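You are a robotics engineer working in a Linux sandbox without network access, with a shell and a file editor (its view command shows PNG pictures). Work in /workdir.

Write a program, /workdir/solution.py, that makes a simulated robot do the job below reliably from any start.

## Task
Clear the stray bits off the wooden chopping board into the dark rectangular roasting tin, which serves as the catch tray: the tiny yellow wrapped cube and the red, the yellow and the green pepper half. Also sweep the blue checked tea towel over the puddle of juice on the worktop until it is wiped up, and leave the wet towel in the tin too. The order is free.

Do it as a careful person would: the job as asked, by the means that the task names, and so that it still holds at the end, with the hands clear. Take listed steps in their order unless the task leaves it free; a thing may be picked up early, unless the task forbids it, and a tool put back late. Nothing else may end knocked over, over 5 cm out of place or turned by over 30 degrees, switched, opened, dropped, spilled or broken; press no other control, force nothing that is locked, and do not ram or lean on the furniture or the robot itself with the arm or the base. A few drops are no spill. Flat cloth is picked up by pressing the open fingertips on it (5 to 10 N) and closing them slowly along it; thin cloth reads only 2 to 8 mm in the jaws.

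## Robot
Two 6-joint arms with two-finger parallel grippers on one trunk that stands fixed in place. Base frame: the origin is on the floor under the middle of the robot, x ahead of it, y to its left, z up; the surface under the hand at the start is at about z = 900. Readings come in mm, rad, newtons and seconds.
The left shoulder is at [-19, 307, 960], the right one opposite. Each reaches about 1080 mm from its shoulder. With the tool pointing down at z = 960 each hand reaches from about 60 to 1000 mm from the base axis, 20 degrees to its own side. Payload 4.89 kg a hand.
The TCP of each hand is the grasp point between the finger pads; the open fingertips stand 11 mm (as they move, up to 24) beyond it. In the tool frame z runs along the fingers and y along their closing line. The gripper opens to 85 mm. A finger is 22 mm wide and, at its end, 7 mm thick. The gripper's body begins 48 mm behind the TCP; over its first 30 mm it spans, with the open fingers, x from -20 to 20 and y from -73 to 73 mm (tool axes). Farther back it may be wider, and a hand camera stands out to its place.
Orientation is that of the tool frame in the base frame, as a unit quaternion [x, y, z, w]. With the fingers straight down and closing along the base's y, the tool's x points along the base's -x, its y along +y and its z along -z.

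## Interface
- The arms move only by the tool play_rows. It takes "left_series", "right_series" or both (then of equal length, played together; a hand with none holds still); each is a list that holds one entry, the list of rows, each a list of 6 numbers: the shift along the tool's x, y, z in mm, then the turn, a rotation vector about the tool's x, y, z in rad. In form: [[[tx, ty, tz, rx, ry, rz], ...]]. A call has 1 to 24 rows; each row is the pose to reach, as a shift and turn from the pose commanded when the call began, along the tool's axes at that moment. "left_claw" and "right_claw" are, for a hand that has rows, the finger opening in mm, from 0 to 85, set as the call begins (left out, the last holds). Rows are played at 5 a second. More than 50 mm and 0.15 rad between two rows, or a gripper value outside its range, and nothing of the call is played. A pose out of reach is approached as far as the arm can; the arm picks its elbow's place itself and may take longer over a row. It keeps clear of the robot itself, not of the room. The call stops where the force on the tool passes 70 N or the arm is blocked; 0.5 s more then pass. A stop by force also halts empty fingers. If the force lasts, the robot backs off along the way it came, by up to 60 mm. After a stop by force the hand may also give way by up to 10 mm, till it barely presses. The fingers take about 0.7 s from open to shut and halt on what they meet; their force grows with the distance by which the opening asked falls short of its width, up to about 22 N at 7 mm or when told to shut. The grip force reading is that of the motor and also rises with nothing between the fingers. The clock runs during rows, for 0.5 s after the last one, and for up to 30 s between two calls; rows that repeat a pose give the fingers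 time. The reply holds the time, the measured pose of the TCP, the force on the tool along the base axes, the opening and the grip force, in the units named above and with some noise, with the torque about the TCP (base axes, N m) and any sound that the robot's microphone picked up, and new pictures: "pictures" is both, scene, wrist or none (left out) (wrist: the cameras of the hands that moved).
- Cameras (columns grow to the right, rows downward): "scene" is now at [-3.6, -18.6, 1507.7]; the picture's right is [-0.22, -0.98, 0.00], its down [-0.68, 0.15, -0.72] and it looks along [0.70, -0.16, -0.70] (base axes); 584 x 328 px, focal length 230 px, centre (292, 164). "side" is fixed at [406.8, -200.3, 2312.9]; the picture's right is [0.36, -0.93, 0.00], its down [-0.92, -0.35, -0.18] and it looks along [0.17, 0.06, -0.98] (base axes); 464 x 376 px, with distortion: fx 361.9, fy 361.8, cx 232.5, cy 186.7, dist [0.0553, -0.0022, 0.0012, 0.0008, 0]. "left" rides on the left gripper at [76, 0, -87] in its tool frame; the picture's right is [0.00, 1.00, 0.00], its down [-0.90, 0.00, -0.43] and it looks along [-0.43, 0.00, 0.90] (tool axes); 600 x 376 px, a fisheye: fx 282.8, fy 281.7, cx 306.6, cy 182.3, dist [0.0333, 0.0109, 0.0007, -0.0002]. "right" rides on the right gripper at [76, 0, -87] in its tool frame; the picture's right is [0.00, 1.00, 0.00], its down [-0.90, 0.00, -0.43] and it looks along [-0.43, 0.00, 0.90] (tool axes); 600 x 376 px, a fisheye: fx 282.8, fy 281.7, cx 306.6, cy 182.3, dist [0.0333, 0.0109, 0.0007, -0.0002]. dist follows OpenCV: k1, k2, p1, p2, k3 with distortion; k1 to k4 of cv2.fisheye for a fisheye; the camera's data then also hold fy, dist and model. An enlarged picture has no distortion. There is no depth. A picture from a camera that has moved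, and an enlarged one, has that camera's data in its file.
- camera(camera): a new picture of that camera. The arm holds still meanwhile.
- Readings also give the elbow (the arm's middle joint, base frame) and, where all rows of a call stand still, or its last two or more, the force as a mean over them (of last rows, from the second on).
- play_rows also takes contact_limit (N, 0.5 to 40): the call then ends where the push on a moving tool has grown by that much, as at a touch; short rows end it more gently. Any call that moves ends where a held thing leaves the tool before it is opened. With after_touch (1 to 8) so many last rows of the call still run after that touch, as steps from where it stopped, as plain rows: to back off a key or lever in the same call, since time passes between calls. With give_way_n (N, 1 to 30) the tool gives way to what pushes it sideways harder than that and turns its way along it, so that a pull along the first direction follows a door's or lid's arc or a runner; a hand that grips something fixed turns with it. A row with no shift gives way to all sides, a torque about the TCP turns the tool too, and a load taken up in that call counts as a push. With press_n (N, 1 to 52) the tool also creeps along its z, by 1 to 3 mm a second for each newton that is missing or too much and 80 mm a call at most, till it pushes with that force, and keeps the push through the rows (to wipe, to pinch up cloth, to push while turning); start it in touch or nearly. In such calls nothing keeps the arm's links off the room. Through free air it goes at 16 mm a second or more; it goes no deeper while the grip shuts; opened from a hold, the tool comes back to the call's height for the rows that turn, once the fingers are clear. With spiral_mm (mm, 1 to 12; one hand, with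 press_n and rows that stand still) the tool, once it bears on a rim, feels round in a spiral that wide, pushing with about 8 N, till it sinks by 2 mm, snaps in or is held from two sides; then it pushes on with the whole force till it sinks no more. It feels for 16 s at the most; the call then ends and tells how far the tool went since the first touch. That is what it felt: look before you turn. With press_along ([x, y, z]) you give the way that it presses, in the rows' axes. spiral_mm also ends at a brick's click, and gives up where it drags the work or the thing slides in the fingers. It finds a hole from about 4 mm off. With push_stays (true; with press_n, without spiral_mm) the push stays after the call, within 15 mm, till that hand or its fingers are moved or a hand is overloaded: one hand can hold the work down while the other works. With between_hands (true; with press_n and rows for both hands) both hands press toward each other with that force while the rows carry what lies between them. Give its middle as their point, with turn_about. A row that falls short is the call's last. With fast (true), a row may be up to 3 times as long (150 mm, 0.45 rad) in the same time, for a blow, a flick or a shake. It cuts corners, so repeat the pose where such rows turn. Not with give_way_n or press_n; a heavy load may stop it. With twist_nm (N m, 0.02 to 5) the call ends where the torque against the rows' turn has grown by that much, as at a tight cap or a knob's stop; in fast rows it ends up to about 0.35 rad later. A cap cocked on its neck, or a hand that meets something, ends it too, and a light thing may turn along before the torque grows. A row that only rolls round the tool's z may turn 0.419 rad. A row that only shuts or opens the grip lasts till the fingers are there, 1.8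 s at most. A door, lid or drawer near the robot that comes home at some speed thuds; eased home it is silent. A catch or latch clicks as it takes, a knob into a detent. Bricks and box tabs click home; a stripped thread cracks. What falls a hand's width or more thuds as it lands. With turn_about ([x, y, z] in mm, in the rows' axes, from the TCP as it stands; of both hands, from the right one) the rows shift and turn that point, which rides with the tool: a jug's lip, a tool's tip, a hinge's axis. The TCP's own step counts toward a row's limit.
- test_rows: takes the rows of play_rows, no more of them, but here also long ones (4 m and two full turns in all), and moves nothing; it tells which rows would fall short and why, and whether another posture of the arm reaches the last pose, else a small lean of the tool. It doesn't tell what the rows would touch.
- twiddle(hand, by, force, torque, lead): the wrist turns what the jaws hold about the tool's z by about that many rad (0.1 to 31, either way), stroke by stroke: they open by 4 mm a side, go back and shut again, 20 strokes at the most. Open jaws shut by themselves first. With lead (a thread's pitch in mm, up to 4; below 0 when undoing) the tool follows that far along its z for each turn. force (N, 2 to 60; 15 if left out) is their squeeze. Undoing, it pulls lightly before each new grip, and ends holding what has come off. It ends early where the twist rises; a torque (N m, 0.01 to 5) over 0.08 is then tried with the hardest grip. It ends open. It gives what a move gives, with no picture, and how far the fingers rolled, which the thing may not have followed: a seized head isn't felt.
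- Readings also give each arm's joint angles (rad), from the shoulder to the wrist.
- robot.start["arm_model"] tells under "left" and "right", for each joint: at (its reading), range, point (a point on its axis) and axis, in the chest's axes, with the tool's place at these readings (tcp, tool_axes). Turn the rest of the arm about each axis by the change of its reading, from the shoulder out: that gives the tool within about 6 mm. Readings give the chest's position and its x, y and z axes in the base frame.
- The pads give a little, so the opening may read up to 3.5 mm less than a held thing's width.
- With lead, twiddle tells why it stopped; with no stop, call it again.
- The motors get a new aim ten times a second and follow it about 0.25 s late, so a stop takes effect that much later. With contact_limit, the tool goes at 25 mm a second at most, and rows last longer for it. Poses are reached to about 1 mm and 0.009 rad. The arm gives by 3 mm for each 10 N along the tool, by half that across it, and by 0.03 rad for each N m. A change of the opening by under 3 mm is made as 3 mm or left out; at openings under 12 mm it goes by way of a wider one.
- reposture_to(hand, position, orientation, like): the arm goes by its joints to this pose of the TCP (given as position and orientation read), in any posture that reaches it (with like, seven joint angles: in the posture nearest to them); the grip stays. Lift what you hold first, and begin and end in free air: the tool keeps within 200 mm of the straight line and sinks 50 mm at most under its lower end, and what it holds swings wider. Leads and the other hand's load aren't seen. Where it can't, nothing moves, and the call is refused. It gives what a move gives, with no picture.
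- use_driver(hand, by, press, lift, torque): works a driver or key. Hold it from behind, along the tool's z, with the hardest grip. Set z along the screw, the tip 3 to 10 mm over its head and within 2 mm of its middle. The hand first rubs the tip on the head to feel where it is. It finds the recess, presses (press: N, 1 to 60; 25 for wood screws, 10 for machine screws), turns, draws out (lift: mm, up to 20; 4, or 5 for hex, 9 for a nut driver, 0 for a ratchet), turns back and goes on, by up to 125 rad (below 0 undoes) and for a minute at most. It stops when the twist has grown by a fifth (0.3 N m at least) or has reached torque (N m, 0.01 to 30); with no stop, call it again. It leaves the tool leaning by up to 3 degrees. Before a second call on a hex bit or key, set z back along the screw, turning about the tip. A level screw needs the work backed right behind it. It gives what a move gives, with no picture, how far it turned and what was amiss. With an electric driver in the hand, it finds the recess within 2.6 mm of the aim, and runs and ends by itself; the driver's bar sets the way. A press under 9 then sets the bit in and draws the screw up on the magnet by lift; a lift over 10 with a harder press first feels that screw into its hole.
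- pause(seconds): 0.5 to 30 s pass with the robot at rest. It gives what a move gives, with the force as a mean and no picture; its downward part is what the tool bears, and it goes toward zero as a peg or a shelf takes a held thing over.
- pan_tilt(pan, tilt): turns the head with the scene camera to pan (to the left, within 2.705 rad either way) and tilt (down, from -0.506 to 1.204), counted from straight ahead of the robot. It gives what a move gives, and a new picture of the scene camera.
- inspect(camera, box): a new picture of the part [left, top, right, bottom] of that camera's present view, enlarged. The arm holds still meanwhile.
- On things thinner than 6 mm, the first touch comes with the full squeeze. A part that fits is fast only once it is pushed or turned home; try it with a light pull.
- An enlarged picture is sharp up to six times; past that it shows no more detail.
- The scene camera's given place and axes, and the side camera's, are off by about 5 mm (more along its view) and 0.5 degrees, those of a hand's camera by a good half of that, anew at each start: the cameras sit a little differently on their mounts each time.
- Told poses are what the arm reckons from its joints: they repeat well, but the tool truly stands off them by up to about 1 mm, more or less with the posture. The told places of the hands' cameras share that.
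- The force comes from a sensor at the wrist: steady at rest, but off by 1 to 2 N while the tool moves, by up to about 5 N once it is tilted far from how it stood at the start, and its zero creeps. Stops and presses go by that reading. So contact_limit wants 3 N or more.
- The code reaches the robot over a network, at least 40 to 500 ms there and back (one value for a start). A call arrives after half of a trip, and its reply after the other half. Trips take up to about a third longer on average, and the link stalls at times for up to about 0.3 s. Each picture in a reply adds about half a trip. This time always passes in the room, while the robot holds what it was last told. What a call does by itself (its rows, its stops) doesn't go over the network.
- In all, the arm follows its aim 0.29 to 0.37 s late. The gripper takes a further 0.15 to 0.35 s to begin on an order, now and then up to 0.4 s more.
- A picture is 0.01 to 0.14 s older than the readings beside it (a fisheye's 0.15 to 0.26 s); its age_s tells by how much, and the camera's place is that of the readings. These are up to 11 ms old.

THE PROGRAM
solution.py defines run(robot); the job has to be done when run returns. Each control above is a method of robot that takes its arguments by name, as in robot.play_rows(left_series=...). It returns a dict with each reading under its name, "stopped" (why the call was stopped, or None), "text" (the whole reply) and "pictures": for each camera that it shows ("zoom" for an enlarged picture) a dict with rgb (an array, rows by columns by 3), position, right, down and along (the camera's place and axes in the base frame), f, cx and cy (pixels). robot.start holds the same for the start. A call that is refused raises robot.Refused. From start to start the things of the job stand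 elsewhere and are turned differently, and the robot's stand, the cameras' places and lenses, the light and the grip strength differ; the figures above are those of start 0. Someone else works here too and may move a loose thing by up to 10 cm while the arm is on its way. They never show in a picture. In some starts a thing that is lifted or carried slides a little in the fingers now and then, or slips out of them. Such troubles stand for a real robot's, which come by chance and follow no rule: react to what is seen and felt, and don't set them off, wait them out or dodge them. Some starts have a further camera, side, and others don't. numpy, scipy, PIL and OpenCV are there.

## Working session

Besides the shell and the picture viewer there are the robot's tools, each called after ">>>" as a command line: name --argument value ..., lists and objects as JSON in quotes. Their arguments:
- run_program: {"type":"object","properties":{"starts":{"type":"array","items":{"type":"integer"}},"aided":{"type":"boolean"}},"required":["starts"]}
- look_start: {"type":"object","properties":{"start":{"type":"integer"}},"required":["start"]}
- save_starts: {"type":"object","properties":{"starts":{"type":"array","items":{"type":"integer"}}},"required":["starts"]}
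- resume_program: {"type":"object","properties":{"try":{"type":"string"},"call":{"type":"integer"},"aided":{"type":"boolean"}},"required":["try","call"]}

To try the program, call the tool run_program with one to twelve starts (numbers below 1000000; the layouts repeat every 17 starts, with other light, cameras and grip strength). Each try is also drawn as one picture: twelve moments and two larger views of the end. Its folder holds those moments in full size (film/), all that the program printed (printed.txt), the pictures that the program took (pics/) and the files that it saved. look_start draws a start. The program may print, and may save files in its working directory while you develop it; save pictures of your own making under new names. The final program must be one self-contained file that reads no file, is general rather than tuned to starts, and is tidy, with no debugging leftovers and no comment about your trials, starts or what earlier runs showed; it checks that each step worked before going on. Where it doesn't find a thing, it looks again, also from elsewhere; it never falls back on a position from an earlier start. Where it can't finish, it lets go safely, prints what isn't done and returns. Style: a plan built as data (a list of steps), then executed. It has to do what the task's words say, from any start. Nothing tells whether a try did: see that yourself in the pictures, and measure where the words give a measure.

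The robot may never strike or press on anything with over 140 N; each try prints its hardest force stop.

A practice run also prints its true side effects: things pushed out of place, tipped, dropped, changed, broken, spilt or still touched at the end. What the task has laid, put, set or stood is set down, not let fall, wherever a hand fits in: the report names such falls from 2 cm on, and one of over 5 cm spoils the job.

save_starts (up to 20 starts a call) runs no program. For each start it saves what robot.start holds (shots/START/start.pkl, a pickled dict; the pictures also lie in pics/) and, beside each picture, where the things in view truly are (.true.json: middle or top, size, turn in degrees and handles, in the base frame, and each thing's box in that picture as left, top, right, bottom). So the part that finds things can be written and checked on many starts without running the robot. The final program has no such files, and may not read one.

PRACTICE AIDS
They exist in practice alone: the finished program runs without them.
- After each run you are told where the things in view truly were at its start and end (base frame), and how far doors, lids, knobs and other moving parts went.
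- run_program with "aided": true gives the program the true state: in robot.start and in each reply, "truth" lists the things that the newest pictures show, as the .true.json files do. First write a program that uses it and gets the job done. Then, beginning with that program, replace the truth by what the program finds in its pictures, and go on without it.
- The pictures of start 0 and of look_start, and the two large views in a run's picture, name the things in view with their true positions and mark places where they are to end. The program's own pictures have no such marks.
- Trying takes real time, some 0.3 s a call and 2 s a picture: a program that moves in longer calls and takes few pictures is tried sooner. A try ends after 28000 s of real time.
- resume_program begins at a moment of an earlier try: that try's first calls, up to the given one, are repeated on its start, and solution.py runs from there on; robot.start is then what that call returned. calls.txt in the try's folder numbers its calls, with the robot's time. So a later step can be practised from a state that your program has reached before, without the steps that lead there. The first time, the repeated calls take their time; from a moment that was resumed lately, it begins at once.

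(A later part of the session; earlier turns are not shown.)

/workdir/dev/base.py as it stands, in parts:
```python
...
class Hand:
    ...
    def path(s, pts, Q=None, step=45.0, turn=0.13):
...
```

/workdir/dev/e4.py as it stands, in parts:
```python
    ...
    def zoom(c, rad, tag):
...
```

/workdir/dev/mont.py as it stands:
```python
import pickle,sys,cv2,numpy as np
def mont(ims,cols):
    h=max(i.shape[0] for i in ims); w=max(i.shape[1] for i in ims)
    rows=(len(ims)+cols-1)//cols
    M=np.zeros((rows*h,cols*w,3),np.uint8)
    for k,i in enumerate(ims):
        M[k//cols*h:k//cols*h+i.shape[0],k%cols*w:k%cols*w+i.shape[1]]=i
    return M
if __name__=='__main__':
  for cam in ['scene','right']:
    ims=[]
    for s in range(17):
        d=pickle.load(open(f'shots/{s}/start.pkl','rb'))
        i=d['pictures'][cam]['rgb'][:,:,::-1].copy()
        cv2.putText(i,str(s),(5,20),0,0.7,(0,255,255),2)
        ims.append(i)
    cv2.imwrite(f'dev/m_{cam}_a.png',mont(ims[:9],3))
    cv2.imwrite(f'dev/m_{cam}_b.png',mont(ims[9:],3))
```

```bash
cd /workdir && grep "DROP\|plan_grasp\|pick ->\|TOUCH\|==\|find_bits\|pk " runs/014_start4/trace.txt | awk '/DROP/{p=1} p{print} /pick -> [0-9]/{p=0}' | cut -c1-120 | sed 's/stopped in row//; s/(right hand)//; s/   # //' | head -70
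```

```text
   !! DROP yellow cube
   (pk 11)
find_bits -> [yellow cube@[545.0, -276.0] a1255, red pepper half@[621.0, -336.0] a3136] 
plan_grasp -> Grasp([545.2, -276.1], yaw 9, lean -0.5, w 32.3, z 929.5, cost 30) 
   (pk 12)
find_bits -> [] 
pick -> None 
   (pk 13)
find_bits -> [yellow cube@[542.0, -275.0] a1213, red pepper half@[621.0, -336.0] a3097] 
plan_grasp -> Grasp([542.3, -275.7], yaw 9, lean -0.5, w 32.3, z 929.5, cost 65) 
   (pk 14)
find_bits -> [] 
pick -> None 
   (pk 15)
find_bits -> [yellow cube@[542.0, -276.0] a1218, red pepper half@[621.0, -336.0] a3103] 
plan_grasp -> Grasp([541.8, -274.9], yaw 27, lean -0.5, w 35.6, z 929.2, cost 83) 
   (pk 16)
find_bits -> [] 
pick -> None 
   (pk 17)
find_bits -> [yellow cube@[543.0, -275.0] a1217, red pepper half@[621.0, -336.0] a3101] 
plan_grasp -> Grasp([542.6, -276.0], yaw 9, lean -0.5, w 31.8, z 929.5, cost 95) 
   (pk 18)
find_bits -> [] 
pick -> None 
   (pk 19)
find_bits -> [yellow cube@[542.0, -275.0] a1211, red pepper half@[621.0, -336.0] a3097] 
plan_grasp -> Grasp([541.9, -274.3], yaw 27, lean -0.5, w 35.6, z 929.2, cost 113) 
   (pk 20)
find_bits -> [] 
pick -> None 
   (pk 21)
find_bits -> [yellow cube@[542.0, -275.0] a1215, red pepper half@[621.0, -336.0] a3095] 
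plan_grasp -> Grasp([542.4, -276.1], yaw 9, lean -0.5, w 32.1, z 929.5, cost 123) 
   (pk 22)
find_bits -> [] 
pick -> None 
== put the red pepper half in the tin
   (pk 23)
find_bits -> [yellow cube@[527.0, -264.0] a1150, red pepper half@[621.0, -336.0] a3032, yellow pepper half@[681.0, 
plan_grasp -> Grasp([621.6, -338.8], yaw 18, lean 0.0, w 63.6, z 943.5, cost 21) 
   (pk 24)
find_bits -> [red pepper half@[621.0, -336.0] a3086] 
plan_grasp -> Grasp([622.0, -339.2], yaw 15, lean 0.0, w 63.7, z 943.5, cost 23) 
pick -> 25.66 
   !! DROP red pepper half
   (pk 25)
find_bits -> [yellow cube@[545.0, -263.0] a1255, red pepper half@[562.0, -425.0] a3189] 
plan_grasp -> Grasp([563.1, -422.5], yaw -12, lean -0.5, w 64.0, z 928.4, cost 32) 
   (pk 26)
find_bits -> [red pepper half@[562.0, -426.0] a3043] 
plan_grasp -> Grasp([562.3, -423.0], yaw -12, lean -0.5, w 64.2, z 928.4, cost 32) 
pick -> 27.76 
   !! DROP yellow pepper half
   (pk 30)
find_bits -> [red pepper half@[443.0, -348.0] a3272, yellow pepper half@[567.0, -254.0] a3623] 
plan_grasp -> Grasp([574.6, -253.5], yaw 9, lean -0.5, w 69.3, z 927.2, cost 38) 
   (pk 31)
find_bits -> [yellow pepper half@[551.0, -256.0] a4432] 
plan_grasp -> Grasp([555.3, -256.0], yaw -6, lean -0.5, w 73.5, z 940.1, cost 55) 
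   (pk 32)
find_bits -> [yellow pepper half@[554.0, -255.0] a4400] 
plan_grasp -> Grasp([557.6, -255.4], yaw -6, lean -0.5, w 73.1, z 940.2, cost 50) 
pick -> 40.06 
   !! DROP green pepper half
   (pk 36)
find_bits -> [red pepper half@[443.0, -348.0] a3342, green pepper half@[562.0, -237.0] a3880] 
plan_grasp -> Grasp([569.2, -233.7], yaw 15, lean -0.5, w 69.0, z 945.3, cost 41) 
   (pk 37)
find_bits -> [green pepper half@[552.0, -237.0] a4771] 
```

```bash
cd /workdir && cat dev/p1_vision.py dev/p2_job.py dev/trace.py > solution.py && python -c "import ast;ast.parse(open('solution.py').read())"; awk 'length>120' dev/p1_vision.py dev/p2_job.py
```

```text
(no output)
```

>>> run_program --starts '[44,45,46,47,48,49,50,51,52,53,54,55]'

```text
start 44: the program ran to its end; ended at 311 s after 158 calls; force stops 0; side effects: none; picture: runs/015_start44/film.png
truly, at the start (base frame, mm): green pepper half middle [767.0, -245.0, 936.0], turned -148.0 degrees; roasting tin middle [369.0, -293.0, 932.0], turned -89.0 degrees; red pepper half middle [626.0, -223.0, 934.0], turned -46.0 degrees; yellow pepper half middle [681.0, -129.0, 933.0], turned -90.0 degrees; stock cube middle [620.0, -358.0, 923.0], turned -131.0 degrees; tea towel middle [690.0, -632.0, 903.0], its own corners [[853.0, -752.0, 901.0], [851.0, -747.0, 903.0], [844.0, -748.0, 904.0], [840.0, -747.0, 906.0]], 26% lying open; spring onion middle [380.0, 198.0, 904.0], turned -90.0 degrees; oil bowl middle [717.0, -394.0, 937.0], turned -90.0 degrees; chopping board middle [698.0, -250.0, 909.0], turned -78.0 degrees; spring onion middle [452.0, 247.0, 904.0], turned -90.0 degrees; spring onion middle [425.0, 314.0, 905.0], turned -90.0 degrees; sea bream middle [712.0,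 -2.0, 920.0]
truly, at the end (base frame, mm): green pepper half middle [330.0, -220.0, 922.0], turned -157.0 degrees; roasting tin middle [390.0, -301.0, 932.0], turned -84.0 degrees; red pepper half middle [352.0, -396.0, 920.0], turned 14.0 degrees; yellow pepper half middle [417.0, -218.0, 919.0], turned -87.0 degrees; stock cube middle [438.0, -367.0, 909.0], turned -172.0 degrees; tea towel middle [372.0, -288.0, 942.0], its own corners [[505.0, -371.0, 905.0], [432.0, -278.0, 905.0], [384.0, -235.0, 951.0], [387.0, -246.0, 943.0]], 11% lying open; spring onion middle [425.0, 314.0, 905.0], turned -90.0 degrees; spring onion middle [452.0, 247.0, 904.0], turned -90.0 degrees; spring onion middle [380.0, 198.0, 904.0], turned -90.0 degrees; teaspoon middle [410.0, 500.0, 907.0], turned -82.0 degrees
truly, parts that move: kitchen scale tare button slides from 0 (shut) to 2 (open) mm: -0 at the start, -0 to -0 on the way, -0 at the end; right middle cupboard door turns from 0 (shut) to 108 (open) degrees: 0 at the start, 0 to 0 on the way, 0 at the end; top pan unit pan drawer slides from 0 (shut) to 475 (open) mm: 0 at the start, 0 to 0 on the way, 0 at the end
The job is done.

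start 45: the program ran to its end; ended at 342 s after 155 calls; force stops 0; side effects: none; picture: runs/015_start45/film.png
truly, at the start (base frame, mm): green pepper half middle [767.0, -295.0, 936.0], turned -148.0 degrees; roasting tin middle [374.0, -229.0, 932.0], turned -86.0 degrees; red pepper half middle [640.0, -333.0, 934.0], turned -10.0 degrees; yellow pepper half middle [681.0, -179.0, 933.0], turned -90.0 degrees; stock cube middle [630.0, -410.0, 923.0], turned -90.0 degrees; tea towel middle [690.0, -682.0, 903.0], its own corners [[853.0, -802.0, 901.0], [851.0, -797.0, 903.0], [844.0, -798.0, 904.0], [840.0, -797.0, 906.0]], 26% lying open; spring onion middle [380.0, 148.0, 904.0], turned -90.0 degrees; spring onion middle [452.0, 197.0, 904.0], turned -90.0 degrees; sea bream middle [712.0, -52.0, 920.0]; sea bream middle [725.0, 40.0, 919.0]; spring onion middle [425.0, 264.0, 905.0], turned -90.0 degrees; baking dish middle [745.0, -4.0, 931.0], turned -82.0 degrees; top sea bream middle [787.0, -24.0, 928.0]; oil bowl middle [717.0, -444.0, 937.0], turned -90.0 degrees; chopping board middle [698.0, -300.0, 909.0], turned -78.0 degrees; lemon juice bottle middle [841.0, -124.0, 946.0], turned -79.0 degrees
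truly, at the end (base frame, mm): green pepper half middle [325.0, -194.0, 922.0], turned -172.0 degrees; roasting tin middle [383.0, -232.0, 932.0], turned -83.0 degrees; red pepper half middle [346.0, -324.0, 920.0], turned 14.0 degrees; yellow pepper half middle [403.0, -146.0, 919.0], turned -72.0 degrees; stock cube middle [431.0, -315.0, 909.0], turned -83.0 degrees; tea towel middle [384.0, -238.0, 940.0], its own corners [[501.0, -312.0, 905.0], [425.0, -147.0, 915.0], [423.0, -143.0, 915.0], [424.0, -141.0, 915.0]], 11% lying open; spring onion middle [425.0, 264.0, 905.0], turned -90.0 degrees; teaspoon middle [410.0, 450.0, 907.0], turned -82.0 degrees; spring onion middle [452.0, 197.0, 904.0], turned -90.0 degrees; spring onion middle [380.0, 148.0, 904.0], turned -90.0 degrees; pastry brush middle [490.0, 470.0, 906.0], turned -75.0 degrees
truly, parts that move: kitchen scale tare button slides from 0 (shut) to 2 (open) mm: -0 at the start, -0 to -0 on the way, -0 at the end; right middle cupboard door turns from 0 (shut) to 108 (open) degrees: 0 at the start, 0 to 0 on the way, 0 at the end; top pan unit pan drawer slides from 0 (shut) to 475 (open) mm: 0 at the start, 0 to 0 on the way, 0 at the end
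The job is done.

start 46: the program ran to its end; ended at 303 s after 139 calls; force stops 0; side effects: none; picture: runs/015_start46/film.png
truly, at the start (base frame, mm): green pepper half middle [767.0, -295.0, 936.0], turned -148.0 degrees; roasting tin middle [390.0, -250.0, 932.0], turned -90.0 degrees; red pepper half middle [614.0, -265.0, 934.0], turned -90.0 degrees; yellow pepper half middle [703.0, -186.0, 933.0], turned -88.0 degrees; stock cube middle [669.0, -339.0, 923.0], turned -27.0 degrees; tea towel middle [690.0, -682.0, 903.0], its own corners [[853.0, -802.0, 901.0], [851.0, -797.0, 903.0], [844.0, -798.0, 904.0], [840.0, -797.0, 906.0]], 26% lying open; spring onion middle [380.0, 148.0, 904.0], turned -90.0 degrees; spring onion middle [452.0, 197.0, 904.0], turned -90.0 degrees; spring onion middle [425.0, 264.0, 905.0], turned -90.0 degrees; chopping board middle [698.0, -300.0, 909.0], turned -78.0 degrees; oil bowl middle [717.0, -444.0, 937.0], turned -90.0 degrees; sea bream middle [712.0, -52.0, 920.0]; sea bream middle [725.0, 40.0, 919.0]
truly, at the end (base frame, mm): green pepper half middle [339.0, -171.0, 922.0], turned -167.0 degrees; roasting tin middle [394.0, -252.0, 932.0], turned -89.0 degrees; red pepper half middle [341.0, -339.0, 920.0], turned -112.0 degrees; yellow pepper half middle [432.0, -168.0, 919.0], turned -87.0 degrees; stock cube middle [433.0, -341.0, 909.0], turned 3.0 degrees; tea towel middle [384.0, -267.0, 937.0], its own corners [[483.0, -333.0, 905.0], [413.0, -201.0, 929.0], [422.0, -160.0, 917.0], [420.0, -145.0, 928.0]], 11% lying open; spring onion middle [425.0, 264.0, 905.0], turned -90.0 degrees; teaspoon middle [410.0, 450.0, 907.0], turned -82.0 degrees; spring onion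 middle [452.0, 197.0, 904.0], turned -90.0 degrees; spring onion middle [380.0, 148.0, 904.0], turned -90.0 degrees; pastry brush middle [490.0, 470.0, 906.0], turned -75.0 degrees
truly, parts that move: kitchen scale tare button slides from 0 (shut) to 2 (open) mm: -0 at the start, -0 to -0 on the way, -0 at the end; right middle cupboard door turns from 0 (shut) to 108 (open) degrees: 0 at the start, 0 to 0 on the way, 0 at the end; top pan unit pan drawer slides from 0 (shut) to 475 (open) mm: 0 at the start, 0 to 0 on the way, 0 at the end
The job is done.

start 47: the program ran to its end; ended at 289 s after 136 calls; force stops 0; side effects: none; picture: runs/015_start47/film.png
truly, at the start (base frame, mm): green pepper half middle [817.0, -395.0, 936.0], turned -148.0 degrees; roasting tin middle [413.0, -293.0, 932.0], turned 86.0 degrees; red pepper half middle [687.0, -378.0, 934.0], turned -96.0 degrees; yellow pepper half middle [752.0, -281.0, 933.0], turned 91.0 degrees; stock cube middle [658.0, -467.0, 923.0], turned -22.0 degrees; tea towel middle [740.0, -782.0, 903.0], its own corners [[903.0, -902.0, 901.0], [901.0, -897.0, 903.0], [894.0, -898.0, 904.0], [889.0, -898.0, 906.0]], 26% lying open; spring onion middle [430.0, 48.0, 904.0], turned -90.0 degrees; spring onion middle [502.0, 97.0, 904.0], turned -90.0 degrees; spring onion middle [475.0, 164.0, 905.0], turned -90.0 degrees; chopping board middle [748.0, -400.0, 909.0], turned -78.0 degrees; oil bowl middle [767.0, -545.0, 937.0], turned -90.0 degrees; teaspoon middle [460.0, 350.0, 907.0], turned -82.0 degrees
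truly, at the end (base frame, mm): green pepper half middle [363.0, -209.0, 922.0], turned -174.0 degrees; roasting tin middle [413.0, -293.0, 932.0], turned 86.0 degrees; red pepper half middle [356.0, -375.0, 920.0], turned -114.0 degrees; yellow pepper half middle [457.0, -213.0, 919.0], turned 84.0 degrees; stock cube middle [447.0, -390.0, 909.0], turned -3.0 degrees; tea towel middle [411.0, -307.0, 936.0], its own corners [[520.0, -404.0, 905.0], [439.0, -265.0, 913.0], [448.0, -249.0, 923.0], [448.0, -237.0, 932.0]], 12% lying open; teaspoon middle [460.0, 350.0, 907.0], turned -82.0 degrees; pastry brush middle [540.0, 370.0, 906.0], turned -75.0 degrees; spring onion middle [475.0, 164.0, 905.0], turned -90.0 degrees
truly, parts that move: kitchen scale tare button slides from 0 (shut) to 2 (open) mm: -0 at the start, -0 to -0 on the way, -0 at the end; right middle cupboard door turns from 0 (shut) to 108 (open) degrees: 0 at the start, 0 to 0 on the way, 0 at the end; top pan unit pan drawer slides from 0 (shut) to 475 (open) mm: 0 at the start, 0 to 0 on the way, 0 at the end
The job is done.

start 48: the program ran to its end; ended at 303 s after 138 calls; force stops 0; side effects: none; picture: runs/015_start48/film.png
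truly, at the start (base frame, mm): green pepper half middle [772.0, -252.0, 936.0], turned 87.0 degrees; roasting tin middle [390.0, -250.0, 932.0], turned -90.0 degrees; red pepper half middle [590.0, -205.0, 934.0], turned 170.0 degrees; yellow pepper half middle [679.0, -233.0, 933.0], turned -5.0 degrees; stock cube middle [632.0, -477.0, 923.0], turned 53.0 degrees; tea towel middle [690.0, -682.0, 903.0], its own corners [[853.0, -802.0, 901.0], [851.0, -797.0, 903.0], [844.0, -798.0, 904.0], [840.0, -797.0, 906.0]], 26% lying open; spring onion middle [380.0, 148.0, 904.0], turned -90.0 degrees; spring onion middle [452.0, 197.0, 904.0], turned -90.0 degrees; oil bowl middle [717.0, -444.0, 937.0], turned -90.0 degrees; chopping board middle [698.0, -300.0, 909.0], turned -78.0 degrees; spring onion middle [425.0, 264.0, 905.0], turned -90.0 degrees
truly, at the end (base frame, mm): green pepper half middle [340.0, -168.0, 922.0], turned 114.0 degrees; roasting tin middle [395.0, -252.0, 932.0], turned -88.0 degrees; red pepper half middle [342.0, -344.0, 920.0], turned -170.0 degrees; yellow pepper half middle [424.0, -168.0, 919.0], turned -3.0 degrees; stock cube middle [435.0, -342.0, 909.0], turned 3.0 degrees; tea towel middle [396.0, -260.0, 936.0], its own corners [[510.0, -222.0, 920.0], [427.0, -176.0, 910.0], [429.0, -176.0, 918.0], [435.0, -170.0, 928.0]], 12% lying open; spring onion middle [425.0, 264.0, 905.0], turned -90.0 degrees; teaspoon middle [410.0, 450.0, 907.0], turned -82.0 degrees; spring onion middle [452.0, 197.0, 904.0], turned -90.0 degrees; spring onion middle [380.0, 148.0, 904.0], turned -90.0 degrees; pastry brush middle [490.0, 470.0, 906.0], turned -75.0 degrees
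truly, parts that move: kitchen scale tare button slides from 0 (shut) to 2 (open) mm: -0 at the start, -0 to -0 on the way, -0 at the end; right middle cupboard door turns from 0 (shut) to 108 (open) degrees: 0 at the start, 0 to 0 on the way, 0 at the end; top pan unit pan drawer slides from 0 (shut) to 475 (open) mm: 0 at the start, 0 to 0 on the way, 0 at the end
The job is done.

start 49: the program ran to its end; ended at 274 s after 133 calls; force stops 0; side effects: none; picture: runs/015_start49/film.png
truly, at the start (base frame, mm): green pepper half middle [767.0, -295.0, 936.0], turned -148.0 degrees; roasting tin middle [390.0, -250.0, 932.0], turned -90.0 degrees; red pepper half middle [601.0, -264.0, 934.0], turned 93.0 degrees; yellow pepper half middle [681.0, -179.0, 933.0], turned -90.0 degrees; stock cube middle [648.0, -372.0, 923.0], turned 171.0 degrees; tea towel middle [690.0, -682.0, 903.0], its own corners [[853.0, -802.0, 901.0], [851.0, -797.0, 903.0], [844.0, -798.0, 904.0], [840.0, -797.0, 906.0]], 26% lying open; spring onion middle [380.0, 148.0, 904.0], turned -90.0 degrees; spring onion middle [452.0, 197.0, 904.0], turned -90.0 degrees; spring onion middle [425.0, 264.0, 905.0], turned -90.0 degrees; oil bowl middle [717.0, -444.0, 937.0], turned -90.0 degrees; chopping board middle [698.0, -300.0, 909.0], turned -78.0 degrees; sea bream middle [712.0, -52.0, 920.0]; sea bream middle [725.0, 40.0, 919.0]
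truly, at the end (base frame, mm): green pepper half middle [341.0, -171.0, 922.0], turned -166.0 degrees; roasting tin middle [394.0, -252.0, 932.0], turned -89.0 degrees; red pepper half middle [350.0, -350.0, 920.0], turned 70.0 degrees; yellow pepper half middle [423.0, -168.0, 919.0], turned -92.0 degrees; stock cube middle [434.0, -339.0, 909.0], turned -177.0 degrees; tea towel middle [381.0, -270.0, 937.0], its own corners [[498.0, -368.0, 905.0], [418.0, -223.0, 907.0], [417.0, -229.0, 906.0], [417.0, -229.0, 908.0]], 12% lying open; spring onion middle [425.0, 264.0, 905.0], turned -90.0 degrees; teaspoon middle [410.0, 450.0, 907.0], turned -82.0 degrees; spring onion middle [452.0, 197.0, 904.0], turned -90.0 degrees; spring onion middle [380.0, 148.0, 904.0], turned -90.0 degrees; pastry brush middle [490.0, 470.0, 906.0], turned -75.0 degrees
truly, parts that move: kitchen scale tare button slides from 0 (shut) to 2 (open) mm: -0 at the start, -0 to -0 on the way, -0 at the end; right middle cupboard door turns from 0 (shut) to 108 (open) degrees: 0 at the start, 0 to 0 on the way, 0 at the end; top pan unit pan drawer slides from 0 (shut) to 475 (open) mm: 0 at the start, 0 to 0 on the way, 0 at the end
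The job is done.

start 50: the program ran to its end; ended at 327 s after 141 calls; force stops 0; side effects: none; picture: runs/015_start50/film.png
truly, at the start (base frame, mm): green pepper half middle [817.0, -295.0, 936.0], turned -148.0 degrees; roasting tin middle [436.0, -250.0, 932.0], turned -90.0 degrees; red pepper half middle [665.0, -300.0, 934.0], turned -57.0 degrees; yellow pepper half middle [649.0, -190.0, 933.0], turned 82.0 degrees; stock cube middle [686.0, -479.0, 923.0], turned -5.0 degrees; tea towel middle [740.0, -682.0, 903.0], its own corners [[903.0, -802.0, 901.0], [901.0, -797.0, 903.0], [894.0, -798.0, 904.0], [889.0, -798.0, 906.0]], 26% lying open; spring onion middle [430.0, 148.0, 904.0], turned -90.0 degrees; oil bowl middle [767.0, -445.0, 937.0], turned -90.0 degrees; spring onion middle [502.0, 197.0, 904.0], turned -90.0 degrees; chopping board middle [748.0, -300.0, 909.0], turned -78.0 degrees; spring onion middle [475.0, 264.0, 905.0], turned -90.0 degrees
truly, at the end (base frame, mm): green pepper half middle [384.0, -168.0, 922.0], turned -172.0 degrees; roasting tin middle [436.0, -250.0, 932.0], turned -90.0 degrees; red pepper half middle [379.0, -337.0, 920.0], turned -113.0 degrees; yellow pepper half middle [468.0, -169.0, 919.0], turned 91.0 degrees; stock cube middle [472.0, -342.0, 909.0], turned 0.0 degrees; tea towel middle [439.0, -256.0, 934.0], its own corners [[449.0, -217.0, 906.0], [538.0, -221.0, 906.0], [538.0, -197.0, 906.0], [528.0, -170.0, 905.0]], 12% lying open; spring onion middle [475.0, 264.0, 905.0], turned -90.0 degrees; teaspoon middle [460.0, 450.0, 907.0], turned -82.0 degrees; spring onion middle [502.0, 197.0, 904.0], turned -90.0 degrees; spring onion middle [430.0, 148.0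, 904.0], turned -90.0 degrees; pastry brush middle [540.0, 470.0, 906.0], turned -75.0 degrees
truly, parts that move: kitchen scale tare button slides from 0 (shut) to 2 (open) mm: -0 at the start, -0 to -0 on the way, -0 at the end; right middle cupboard door turns from 0 (shut) to 108 (open) degrees: 0 at the start, 0 to 0 on the way, 0 at the end; top pan unit pan drawer slides from 0 (shut) to 475 (open) mm: 0 at the start, 0 to 0 on the way, 0 at the end
The job is done.

start 51: the program ran to its end; ended at 285 s after 140 calls; force stops 0; side effects: none; picture: runs/015_start51/film.png
truly, at the start (base frame, mm): green pepper half middle [767.0, -295.0, 936.0], turned -148.0 degrees; roasting tin middle [390.0, -250.0, 932.0], turned -90.0 degrees; red pepper half middle [636.0, -342.0, 934.0], turned -148.0 degrees; yellow pepper half middle [681.0, -179.0, 933.0], turned -90.0 degrees; stock cube middle [610.0, -200.0, 923.0], turned -80.0 degrees; tea towel middle [690.0, -682.0, 903.0], its own corners [[853.0, -802.0, 901.0], [851.0, -797.0, 903.0], [844.0, -798.0, 904.0], [839.0, -798.0, 906.0]], 26% lying open; spring onion middle [380.0, 148.0, 904.0], turned -90.0 degrees; spring onion middle [452.0, 197.0, 904.0], turned -90.0 degrees; spring onion middle [425.0, 264.0, 905.0], turned -90.0 degrees; oil bowl middle [717.0, -444.0, 937.0], turned -90.0 degrees; chopping board middle [698.0, -300.0, 909.0], turned -78.0 degrees; sea bream middle [725.0, 40.0, 919.0]
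truly, at the end (base frame, mm): green pepper half middle [337.0, -169.0, 922.0], turned -161.0 degrees; roasting tin middle [394.0, -252.0, 932.0], turned -89.0 degrees; red pepper half middle [341.0, -338.0, 920.0], turned -113.0 degrees; yellow pepper half middle [430.0, -167.0, 919.0], turned -86.0 degrees; stock cube middle [432.0, -340.0, 909.0], turned -88.0 degrees; tea towel middle [381.0, -257.0, 931.0], its own corners [[468.0, -222.0, 905.0], [367.0, -181.0, 905.0], [380.0, -173.0, 910.0], [406.0, -196.0, 919.0]], 12% lying open; spring onion middle [425.0, 264.0, 905.0], turned -90.0 degrees; teaspoon middle [410.0, 450.0, 907.0], turned -82.0 degrees; spring onion middle [452.0, 197.0, 904.0], turned -90.0 degrees; spring onion middle [380.0, 148.0, 904.0], turned -90.0 degrees; pastry brush middle [490.0, 470.0, 906.0], turned -75.0 degrees
truly, parts that move: kitchen scale tare button slides from 0 (shut) to 2 (open) mm: -0 at the start, -0 to -0 on the way, -0 at the end; right middle cupboard door turns from 0 (shut) to 108 (open) degrees: 0 at the start, 0 to 0 on the way, 0 at the end; top pan unit pan drawer slides from 0 (shut) to 475 (open) mm: 0 at the start, 0 to 0 on the way, 0 at the end
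The job is done.

start 52: the program ran to its end; ended at 348 s after 151 calls; force stops 0; side effects: none; picture: runs/015_start52/film.png
truly, at the start (base frame, mm): green pepper half middle [776.0, -237.0, 936.0], turned 97.0 degrees; roasting tin middle [390.0, -250.0, 932.0], turned -90.0 degrees; red pepper half middle [680.0, -310.0, 934.0], turned -97.0 degrees; yellow pepper half middle [681.0, -179.0, 933.0], turned -90.0 degrees; stock cube middle [612.0, -167.0, 923.0], turned -97.0 degrees; tea towel middle [690.0, -682.0, 903.0], its own corners [[853.0, -802.0, 901.0], [851.0, -797.0, 903.0], [844.0, -798.0, 904.0], [839.0, -798.0, 906.0]], 26% lying open; spring onion middle [380.0, 148.0, 904.0], turned -90.0 degrees; spring onion middle [452.0, 197.0, 904.0], turned -90.0 degrees; spring onion middle [425.0, 264.0, 905.0], turned -90.0 degrees; chopping board middle [698.0, -300.0, 909.0], turned -78.0 degrees; sea bream middle [725.0, 40.0, 919.0]; sea bream middle [712.0, -52.0, 920.0]; oil bowl middle [717.0, -444.0, 937.0], turned -90.0 degrees
truly, at the end (base frame, mm): green pepper half middle [345.0, -168.0, 922.0], turned 115.0 degrees; roasting tin middle [395.0, -252.0, 932.0], turned -88.0 degrees; red pepper half middle [343.0, -340.0, 920.0], turned -112.0 degrees; yellow pepper half middle [425.0, -169.0, 919.0], turned -92.0 degrees; stock cube middle [431.0, -342.0, 909.0], turned -88.0 degrees; tea towel middle [394.0, -270.0, 936.0], its own corners [[490.0, -377.0, 905.0], [415.0, -240.0, 911.0], [434.0, -213.0, 905.0], [435.0, -216.0, 907.0]], 11% lying open; spring onion middle [425.0, 264.0, 905.0], turned -90.0 degrees; teaspoon middle [410.0, 450.0, 907.0], turned -82.0 degrees; spring onion middle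 [452.0, 197.0, 904.0], turned -90.0 degrees; spring onion middle [380.0, 148.0, 904.0], turned -90.0 degrees; pastry brush middle [490.0, 470.0, 906.0], turned -75.0 degrees
truly, parts that move: kitchen scale tare button slides from 0 (shut) to 2 (open) mm: -0 at the start, -0 to -0 on the way, -0 at the end; right middle cupboard door turns from 0 (shut) to 108 (open) degrees: 0 at the start, 0 to 0 on the way, 0 at the end; top pan unit pan drawer slides from 0 (shut) to 475 (open) mm: 0 at the start, 0 to 0 on the way, 0 at the end
The job is done.

start 53: the program ran to its end; ended at 312 s after 138 calls; force stops 0; side effects: none; picture: runs/015_start53/film.png
truly, at the start (base frame, mm): green pepper half middle [769.0, -227.0, 936.0], turned 174.0 degrees; roasting tin middle [390.0, -200.0, 932.0], turned -90.0 degrees; red pepper half middle [635.0, -250.0, 934.0], turned 135.0 degrees; yellow pepper half middle [588.0, -153.0, 933.0], turned 2.0 degrees; stock cube middle [644.0, -343.0, 923.0], turned 73.0 degrees; tea towel middle [690.0, -632.0, 903.0], its own corners [[853.0, -752.0, 901.0], [851.0, -747.0, 903.0], [844.0, -748.0, 904.0], [840.0, -747.0, 906.0]], 26% lying open; spring onion middle [380.0, 198.0, 904.0], turned -90.0 degrees; spring onion middle [452.0, 247.0, 904.0], turned -90.0 degrees; spring onion middle [425.0, 314.0, 905.0], turned -90.0 degrees; oil bowl middle [717.0, -394.0, 937.0], turned -90.0 degrees; sea bream middle [725.0, 90.0, 919.0]; sea bream middle [712.0, -2.0, 920.0]; baking dish middle [745.0, 46.0, 931.0], turned -82.0 degrees; chopping board middle [698.0, -250.0, 909.0], turned -78.0 degrees; top sea bream middle [787.0, 26.0, 928.0]
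truly, at the end (base frame, mm): green pepper half middle [341.0, -118.0, 922.0], turned -171.0 degrees; roasting tin middle [392.0, -200.0, 932.0], turned -89.0 degrees; red pepper half middle [346.0, -297.0, 920.0], turned 64.0 degrees; yellow pepper half middle [425.0, -118.0, 919.0], turned 1.0 degrees; stock cube middle [432.0, -292.0, 909.0], turned -1.0 degrees; tea towel middle [400.0, -215.0, 934.0], its own corners [[507.0, -315.0, 909.0], [431.0, -169.0, 917.0], [420.0, -141.0, 923.0], [431.0, -103.0, 914.0]], 12% lying open; spring onion middle [425.0, 314.0, 905.0], turned -90.0 degrees; spring onion middle [452.0, 247.0, 904.0], turned -90.0 degrees; spring onion middle [380.0, 198.0, 904.0], turned -90.0 degrees; teaspoon middle [410.0, 500.0, 907.0], turned -82.0 degrees
truly, parts that move: kitchen scale tare button slides from 0 (shut) to 2 (open) mm: -0 at the start, -0 to -0 on the way, -0 at the end; right middle cupboard door turns from 0 (shut) to 108 (open) degrees: 0 at the start, 0 to 0 on the way, 0 at the end; top pan unit pan drawer slides from 0 (shut) to 475 (open) mm: 0 at the start, 0 to 0 on the way, 0 at the end
The job is done.

start 54: the program ran to its end; ended at 298 s after 138 calls; force stops 0; side effects: none; picture: runs/015_start54/film.png
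truly, at the start (base frame, mm): green pepper half middle [767.0, -295.0, 936.0], turned -148.0 degrees; roasting tin middle [390.0, -250.0, 932.0], turned -90.0 degrees; red pepper half middle [625.0, -319.0, 934.0], turned 31.0 degrees; yellow pepper half middle [593.0, -198.0, 933.0], turned -86.0 degrees; stock cube middle [644.0, -439.0, 923.0], turned 101.0 degrees; tea towel middle [690.0, -682.0, 903.0], its own corners [[853.0, -802.0, 901.0], [851.0, -797.0, 903.0], [844.0, -798.0, 904.0], [840.0, -797.0, 906.0]], 26% lying open; spring onion middle [380.0, 148.0, 904.0], turned -90.0 degrees; spring onion middle [452.0, 197.0, 904.0], turned -90.0 degrees; spring onion middle [425.0, 264.0, 905.0], turned -90.0 degrees
truly, at the end (base frame, mm): green pepper half middle [340.0, -172.0, 922.0], turned -170.0 degrees; roasting tin middle [395.0, -252.0, 932.0], turned -88.0 degrees; red pepper half middle [351.0, -349.0, 920.0], turned 68.0 degrees; yellow pepper half middle [432.0, -168.0, 919.0], turned -87.0 degrees; stock cube middle [434.0, -341.0, 909.0], turned 92.0 degrees; tea towel middle [378.0, -264.0, 935.0], its own corners [[452.0, -376.0, 913.0], [402.0, -198.0, 934.0], [425.0, -168.0, 910.0], [422.0, -153.0, 930.0]], 12% lying open; spring onion middle [425.0, 264.0, 905.0], turned -90.0 degrees; teaspoon middle [410.0, 450.0, 907.0], turned -82.0 degrees; spring onion middle [452.0, 197.0, 904.0], turned -90.0 degrees; spring onion middle [380.0, 148.0, 904.0], turned -90.0 degrees; pastry brush middle [490.0, 470.0, 906.0], turned -75.0 degrees
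truly, parts that move: kitchen scale tare button slides from 0 (shut) to 2 (open) mm: -0 at the start, -0 to -0 on the way, -0 at the end; right middle cupboard door turns from 0 (shut) to 108 (open) degrees: 0 at the start, 0 to 0 on the way, 0 at the end; top pan unit pan drawer slides from 0 (shut) to 475 (open) mm: 0 at the start, 0 to 0 on the way, 0 at the end
The job is done.

start 55: the program ran to its end; ended at 301 s after 139 calls; force stops 0; side effects: none; picture: runs/015_start55/film.png
truly, at the start (base frame, mm): green pepper half middle [767.0, -295.0, 936.0], turned -148.0 degrees; roasting tin middle [390.0, -250.0, 932.0], turned -90.0 degrees; red pepper half middle [617.0, -335.0, 934.0], turned -97.0 degrees; yellow pepper half middle [681.0, -179.0, 933.0], turned -90.0 degrees; stock cube middle [578.0, -242.0, 923.0], turned 17.0 degrees; tea towel middle [690.0, -682.0, 903.0], its own corners [[853.0, -802.0, 901.0], [851.0, -797.0, 903.0], [844.0, -798.0, 904.0], [840.0, -797.0, 906.0]], 26% lying open; spring onion middle [380.0, 148.0, 904.0], turned -90.0 degrees; spring onion middle [452.0, 197.0, 904.0], turned -90.0 degrees; spring onion middle [425.0, 264.0, 905.0], turned -90.0 degrees
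truly, at the end (base frame, mm): green pepper half middle [340.0, -166.0, 922.0], turned -167.0 degrees; roasting tin middle [395.0, -252.0, 932.0], turned -88.0 degrees; red pepper half middle [340.0, -337.0, 920.0], turned -110.0 degrees; yellow pepper half middle [430.0, -167.0, 919.0], turned -86.0 degrees; stock cube middle [445.0, -341.0, 909.0], turned -6.0 degrees; tea towel middle [391.0, -252.0, 935.0], its own corners [[422.0, -147.0, 915.0], [422.0, -150.0, 920.0], [423.0, -154.0, 921.0], [433.0, -143.0, 926.0]], 12% lying open; spring onion middle [425.0, 264.0, 905.0], turned -90.0 degrees; teaspoon middle [410.0, 450.0, 907.0], turned -82.0 degrees; spring onion middle [452.0, 197.0, 904.0], turned -90.0 degrees; spring onion middle [380.0, 148.0, 904.0], turned -90.0 degrees; pastry brush middle [490.0, 470.0, 906.0], turned -75.0 degrees
truly, parts that move: kitchen scale tare button slides from 0 (shut) to 2 (open) mm: -0 at the start, -0 to -0 on the way, -0 at the end; right middle cupboard door turns from 0 (shut) to 108 (open) degrees: 0 at the start, 0 to 0 on the way, 0 at the end; top pan unit pan drawer slides from 0 (shut) to 475 (open) mm: 0 at the start, 0 to 0 on the way, 0 at the end
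The job is done.
```

```bash
cd /workdir; cat > dev/endm.py <<'EOF'
# for each run: puddle before, puddle place at the end, tin at the end (from the program's own zoom pictures)
import sys,glob,cv2; sys.path.insert(0,'/workdir/dev')
from mont import mont
ims=[]
for r in sorted(glob.glob(f'runs/{sys.argv[1]}_start*'),key=lambda r:int(r.split('start')[1])):
    z=sorted(glob.glob(r+'/pics/*zoom.png'))
    for f in (z[0],z[-1],z[-2]):
        im=cv2.resize(cv2.imread(f),(200,200),interpolation=cv2.INTER_AREA); cv2.putText(im,r.split('start')[1],(4,14),0,0.5,(0,255,255),1); ims.append(im)
cv2.imwrite('dev/v.png',mont(ims,9))
EOF
python dev/endm.py 015; for s in $(seq 44 55); do echo "## $s: $(grep -c 'pick -> None' runs/015_start$s/trace.txt) failed picks, $(grep -c 'set_down -> False' runs/015_start$s/trace.txt) lost; juice $(grep juice_left runs/015_start$s/trace.txt | awk '{printf $4" "}'); towel $(grep 'towel_still\|towel_is_in' runs/015_start$s/trace.txt | awk '{printf $4" "}') calib $(grep '# calibrate' runs/015_start$s/trace.txt | cut -c18-100)"; grep "left the tool" runs/015_start$s/trace.txt | cut -c1-110; done
```

```text
## 44: 1 failed picks, 0 lost; juice 0.00 0.00 ; towel True True  calib  [[-1.6785, 2.5852, -1.7688, 0.0038, -0.0034, 0.0018], 901.79] 
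## 45: 1 failed picks, 0 lost; juice 0.00 0.00 ; towel True True  calib  [[0.0792, 0.1109, 6.6646, 0.0004, 0.0014, 0.0018], 900.42] 
72 t 149.2 [676.9, -178.0, 941.2] yaw 0 F [0.2, 0.0, 0.7] op 65.5 g 4.9 {'claw': 63.3} stopped in row 1 (right
73 t 151.1 [677.2, -178.3, 1007.0] yaw 0 F [0.2, 0.4, 0.2] op 63.6 g 0.0  stopped in row 7 (right hand): the h
## 46: 0 failed picks, 0 lost; juice 0.00 0.00 ; towel True True  calib  [[0.4211, -1.3698, -1.0001, 0.0015, 0.0009, -0.0007], 900.58] 
## 47: 0 failed picks, 0 lost; juice 0.00 0.00 ; towel True True  calib  [[0.7565, 4.7271, -1.7412, 0.0001, -0.0046, 0.0135], 901.16] 
## 48: 0 failed picks, 0 lost; juice 0.00 0.00 ; towel True True  calib  [[2.9077, -2.5343, 3.6047, -0.0015, -0.0008, -0.001], 900.48] 
## 49: 0 failed picks, 1 lost; juice 0.00 0.00 ; towel True True  calib  [[-1.84, -1.299, -2.7086, -0.0008, -0.0029, 0.0021], 901.29] 
33 t 58.2 [434.1, -339.0, 1020.9] yaw 2 F [0.4, 0.7, 0.2] op 18.0 g 0.0  stopped in row 11 (right hand): the h
84 t 157.8 [765.9, -295.6, 940.9] yaw 21 F [-0.3, 0.1, 0.5] op 70.4 g 0.1 {'claw': 66.4} stopped in row 1 (rig
## 50: 0 failed picks, 0 lost; juice 0.00 0.00 ; towel True True  calib  [[1.7127, 0.4943, 5.1505, -0.0009, -0.0002, -0.0083], 900.82] 
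## 51: 0 failed picks, 0 lost; juice 0.00 0.00 ; towel True True  calib  [[1.1934, -2.2724, -1.8756, 0.0034, -0.0015, 0.0079], 901.09] 
## 52: 1 failed picks, 0 lost; juice 0.00 0.00 ; towel True True  calib  [[0.004, 2.415, -0.3232, -0.0002, 0.0016, -0.0006], 900.64] 
89 t 194.5 [776.5, -243.2, 1017.1] yaw -12 F [-0.4, 0.6, -1.0] op 66.8 g 0.0  stopped in row 8 (right hand): t
## 53: 0 failed picks, 0 lost; juice 0.00 0.00 ; towel True True  calib  [[0.5648, 0.0166, -0.7334, 0.0, 0.0019, 0.0126], 900.46] 
66 t 138.8 [592.9, -153.4, 940.3] yaw 0 F [0.6, 0.3, 0.2] op 72.9 g 1.9 {'claw': 69.5} stopped in row 1 (right
## 54: 0 failed picks, 0 lost; juice 0.00 0.00 ; towel True True  calib  [[1.2081, -0.3183, 1.1801, 0.0027, 0.0008, 0.0021], 900.66] 
## 55: 0 failed picks, 0 lost; juice 0.00 0.00 ; towel True True  calib  [[5.0483, 1.5136, 2.2572, 0.0018, 0.0025, 0.002], 900.39] 
51 t 96.8 [622.3, -338.8, 942.0] yaw 18 F [-0.1, 0.4, -0.5] op 59.7 g 0.1 {'claw': 57.1} stopped in row 1 (rig
71 t 139.5 [682.7, -179.0, 941.3] yaw -3 F [0.0, 0.1, 0.2] op 65.9 g 0.1 {'claw': 63.3} stopped in row 1 (righ
91 t 182.8 [769.3, -294.7, 939.8] yaw 21 F [-0.1, 0.2, 0.4] op 65.2 g 8.3 {'claw': 63.3} stopped in row 1 (rig
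```

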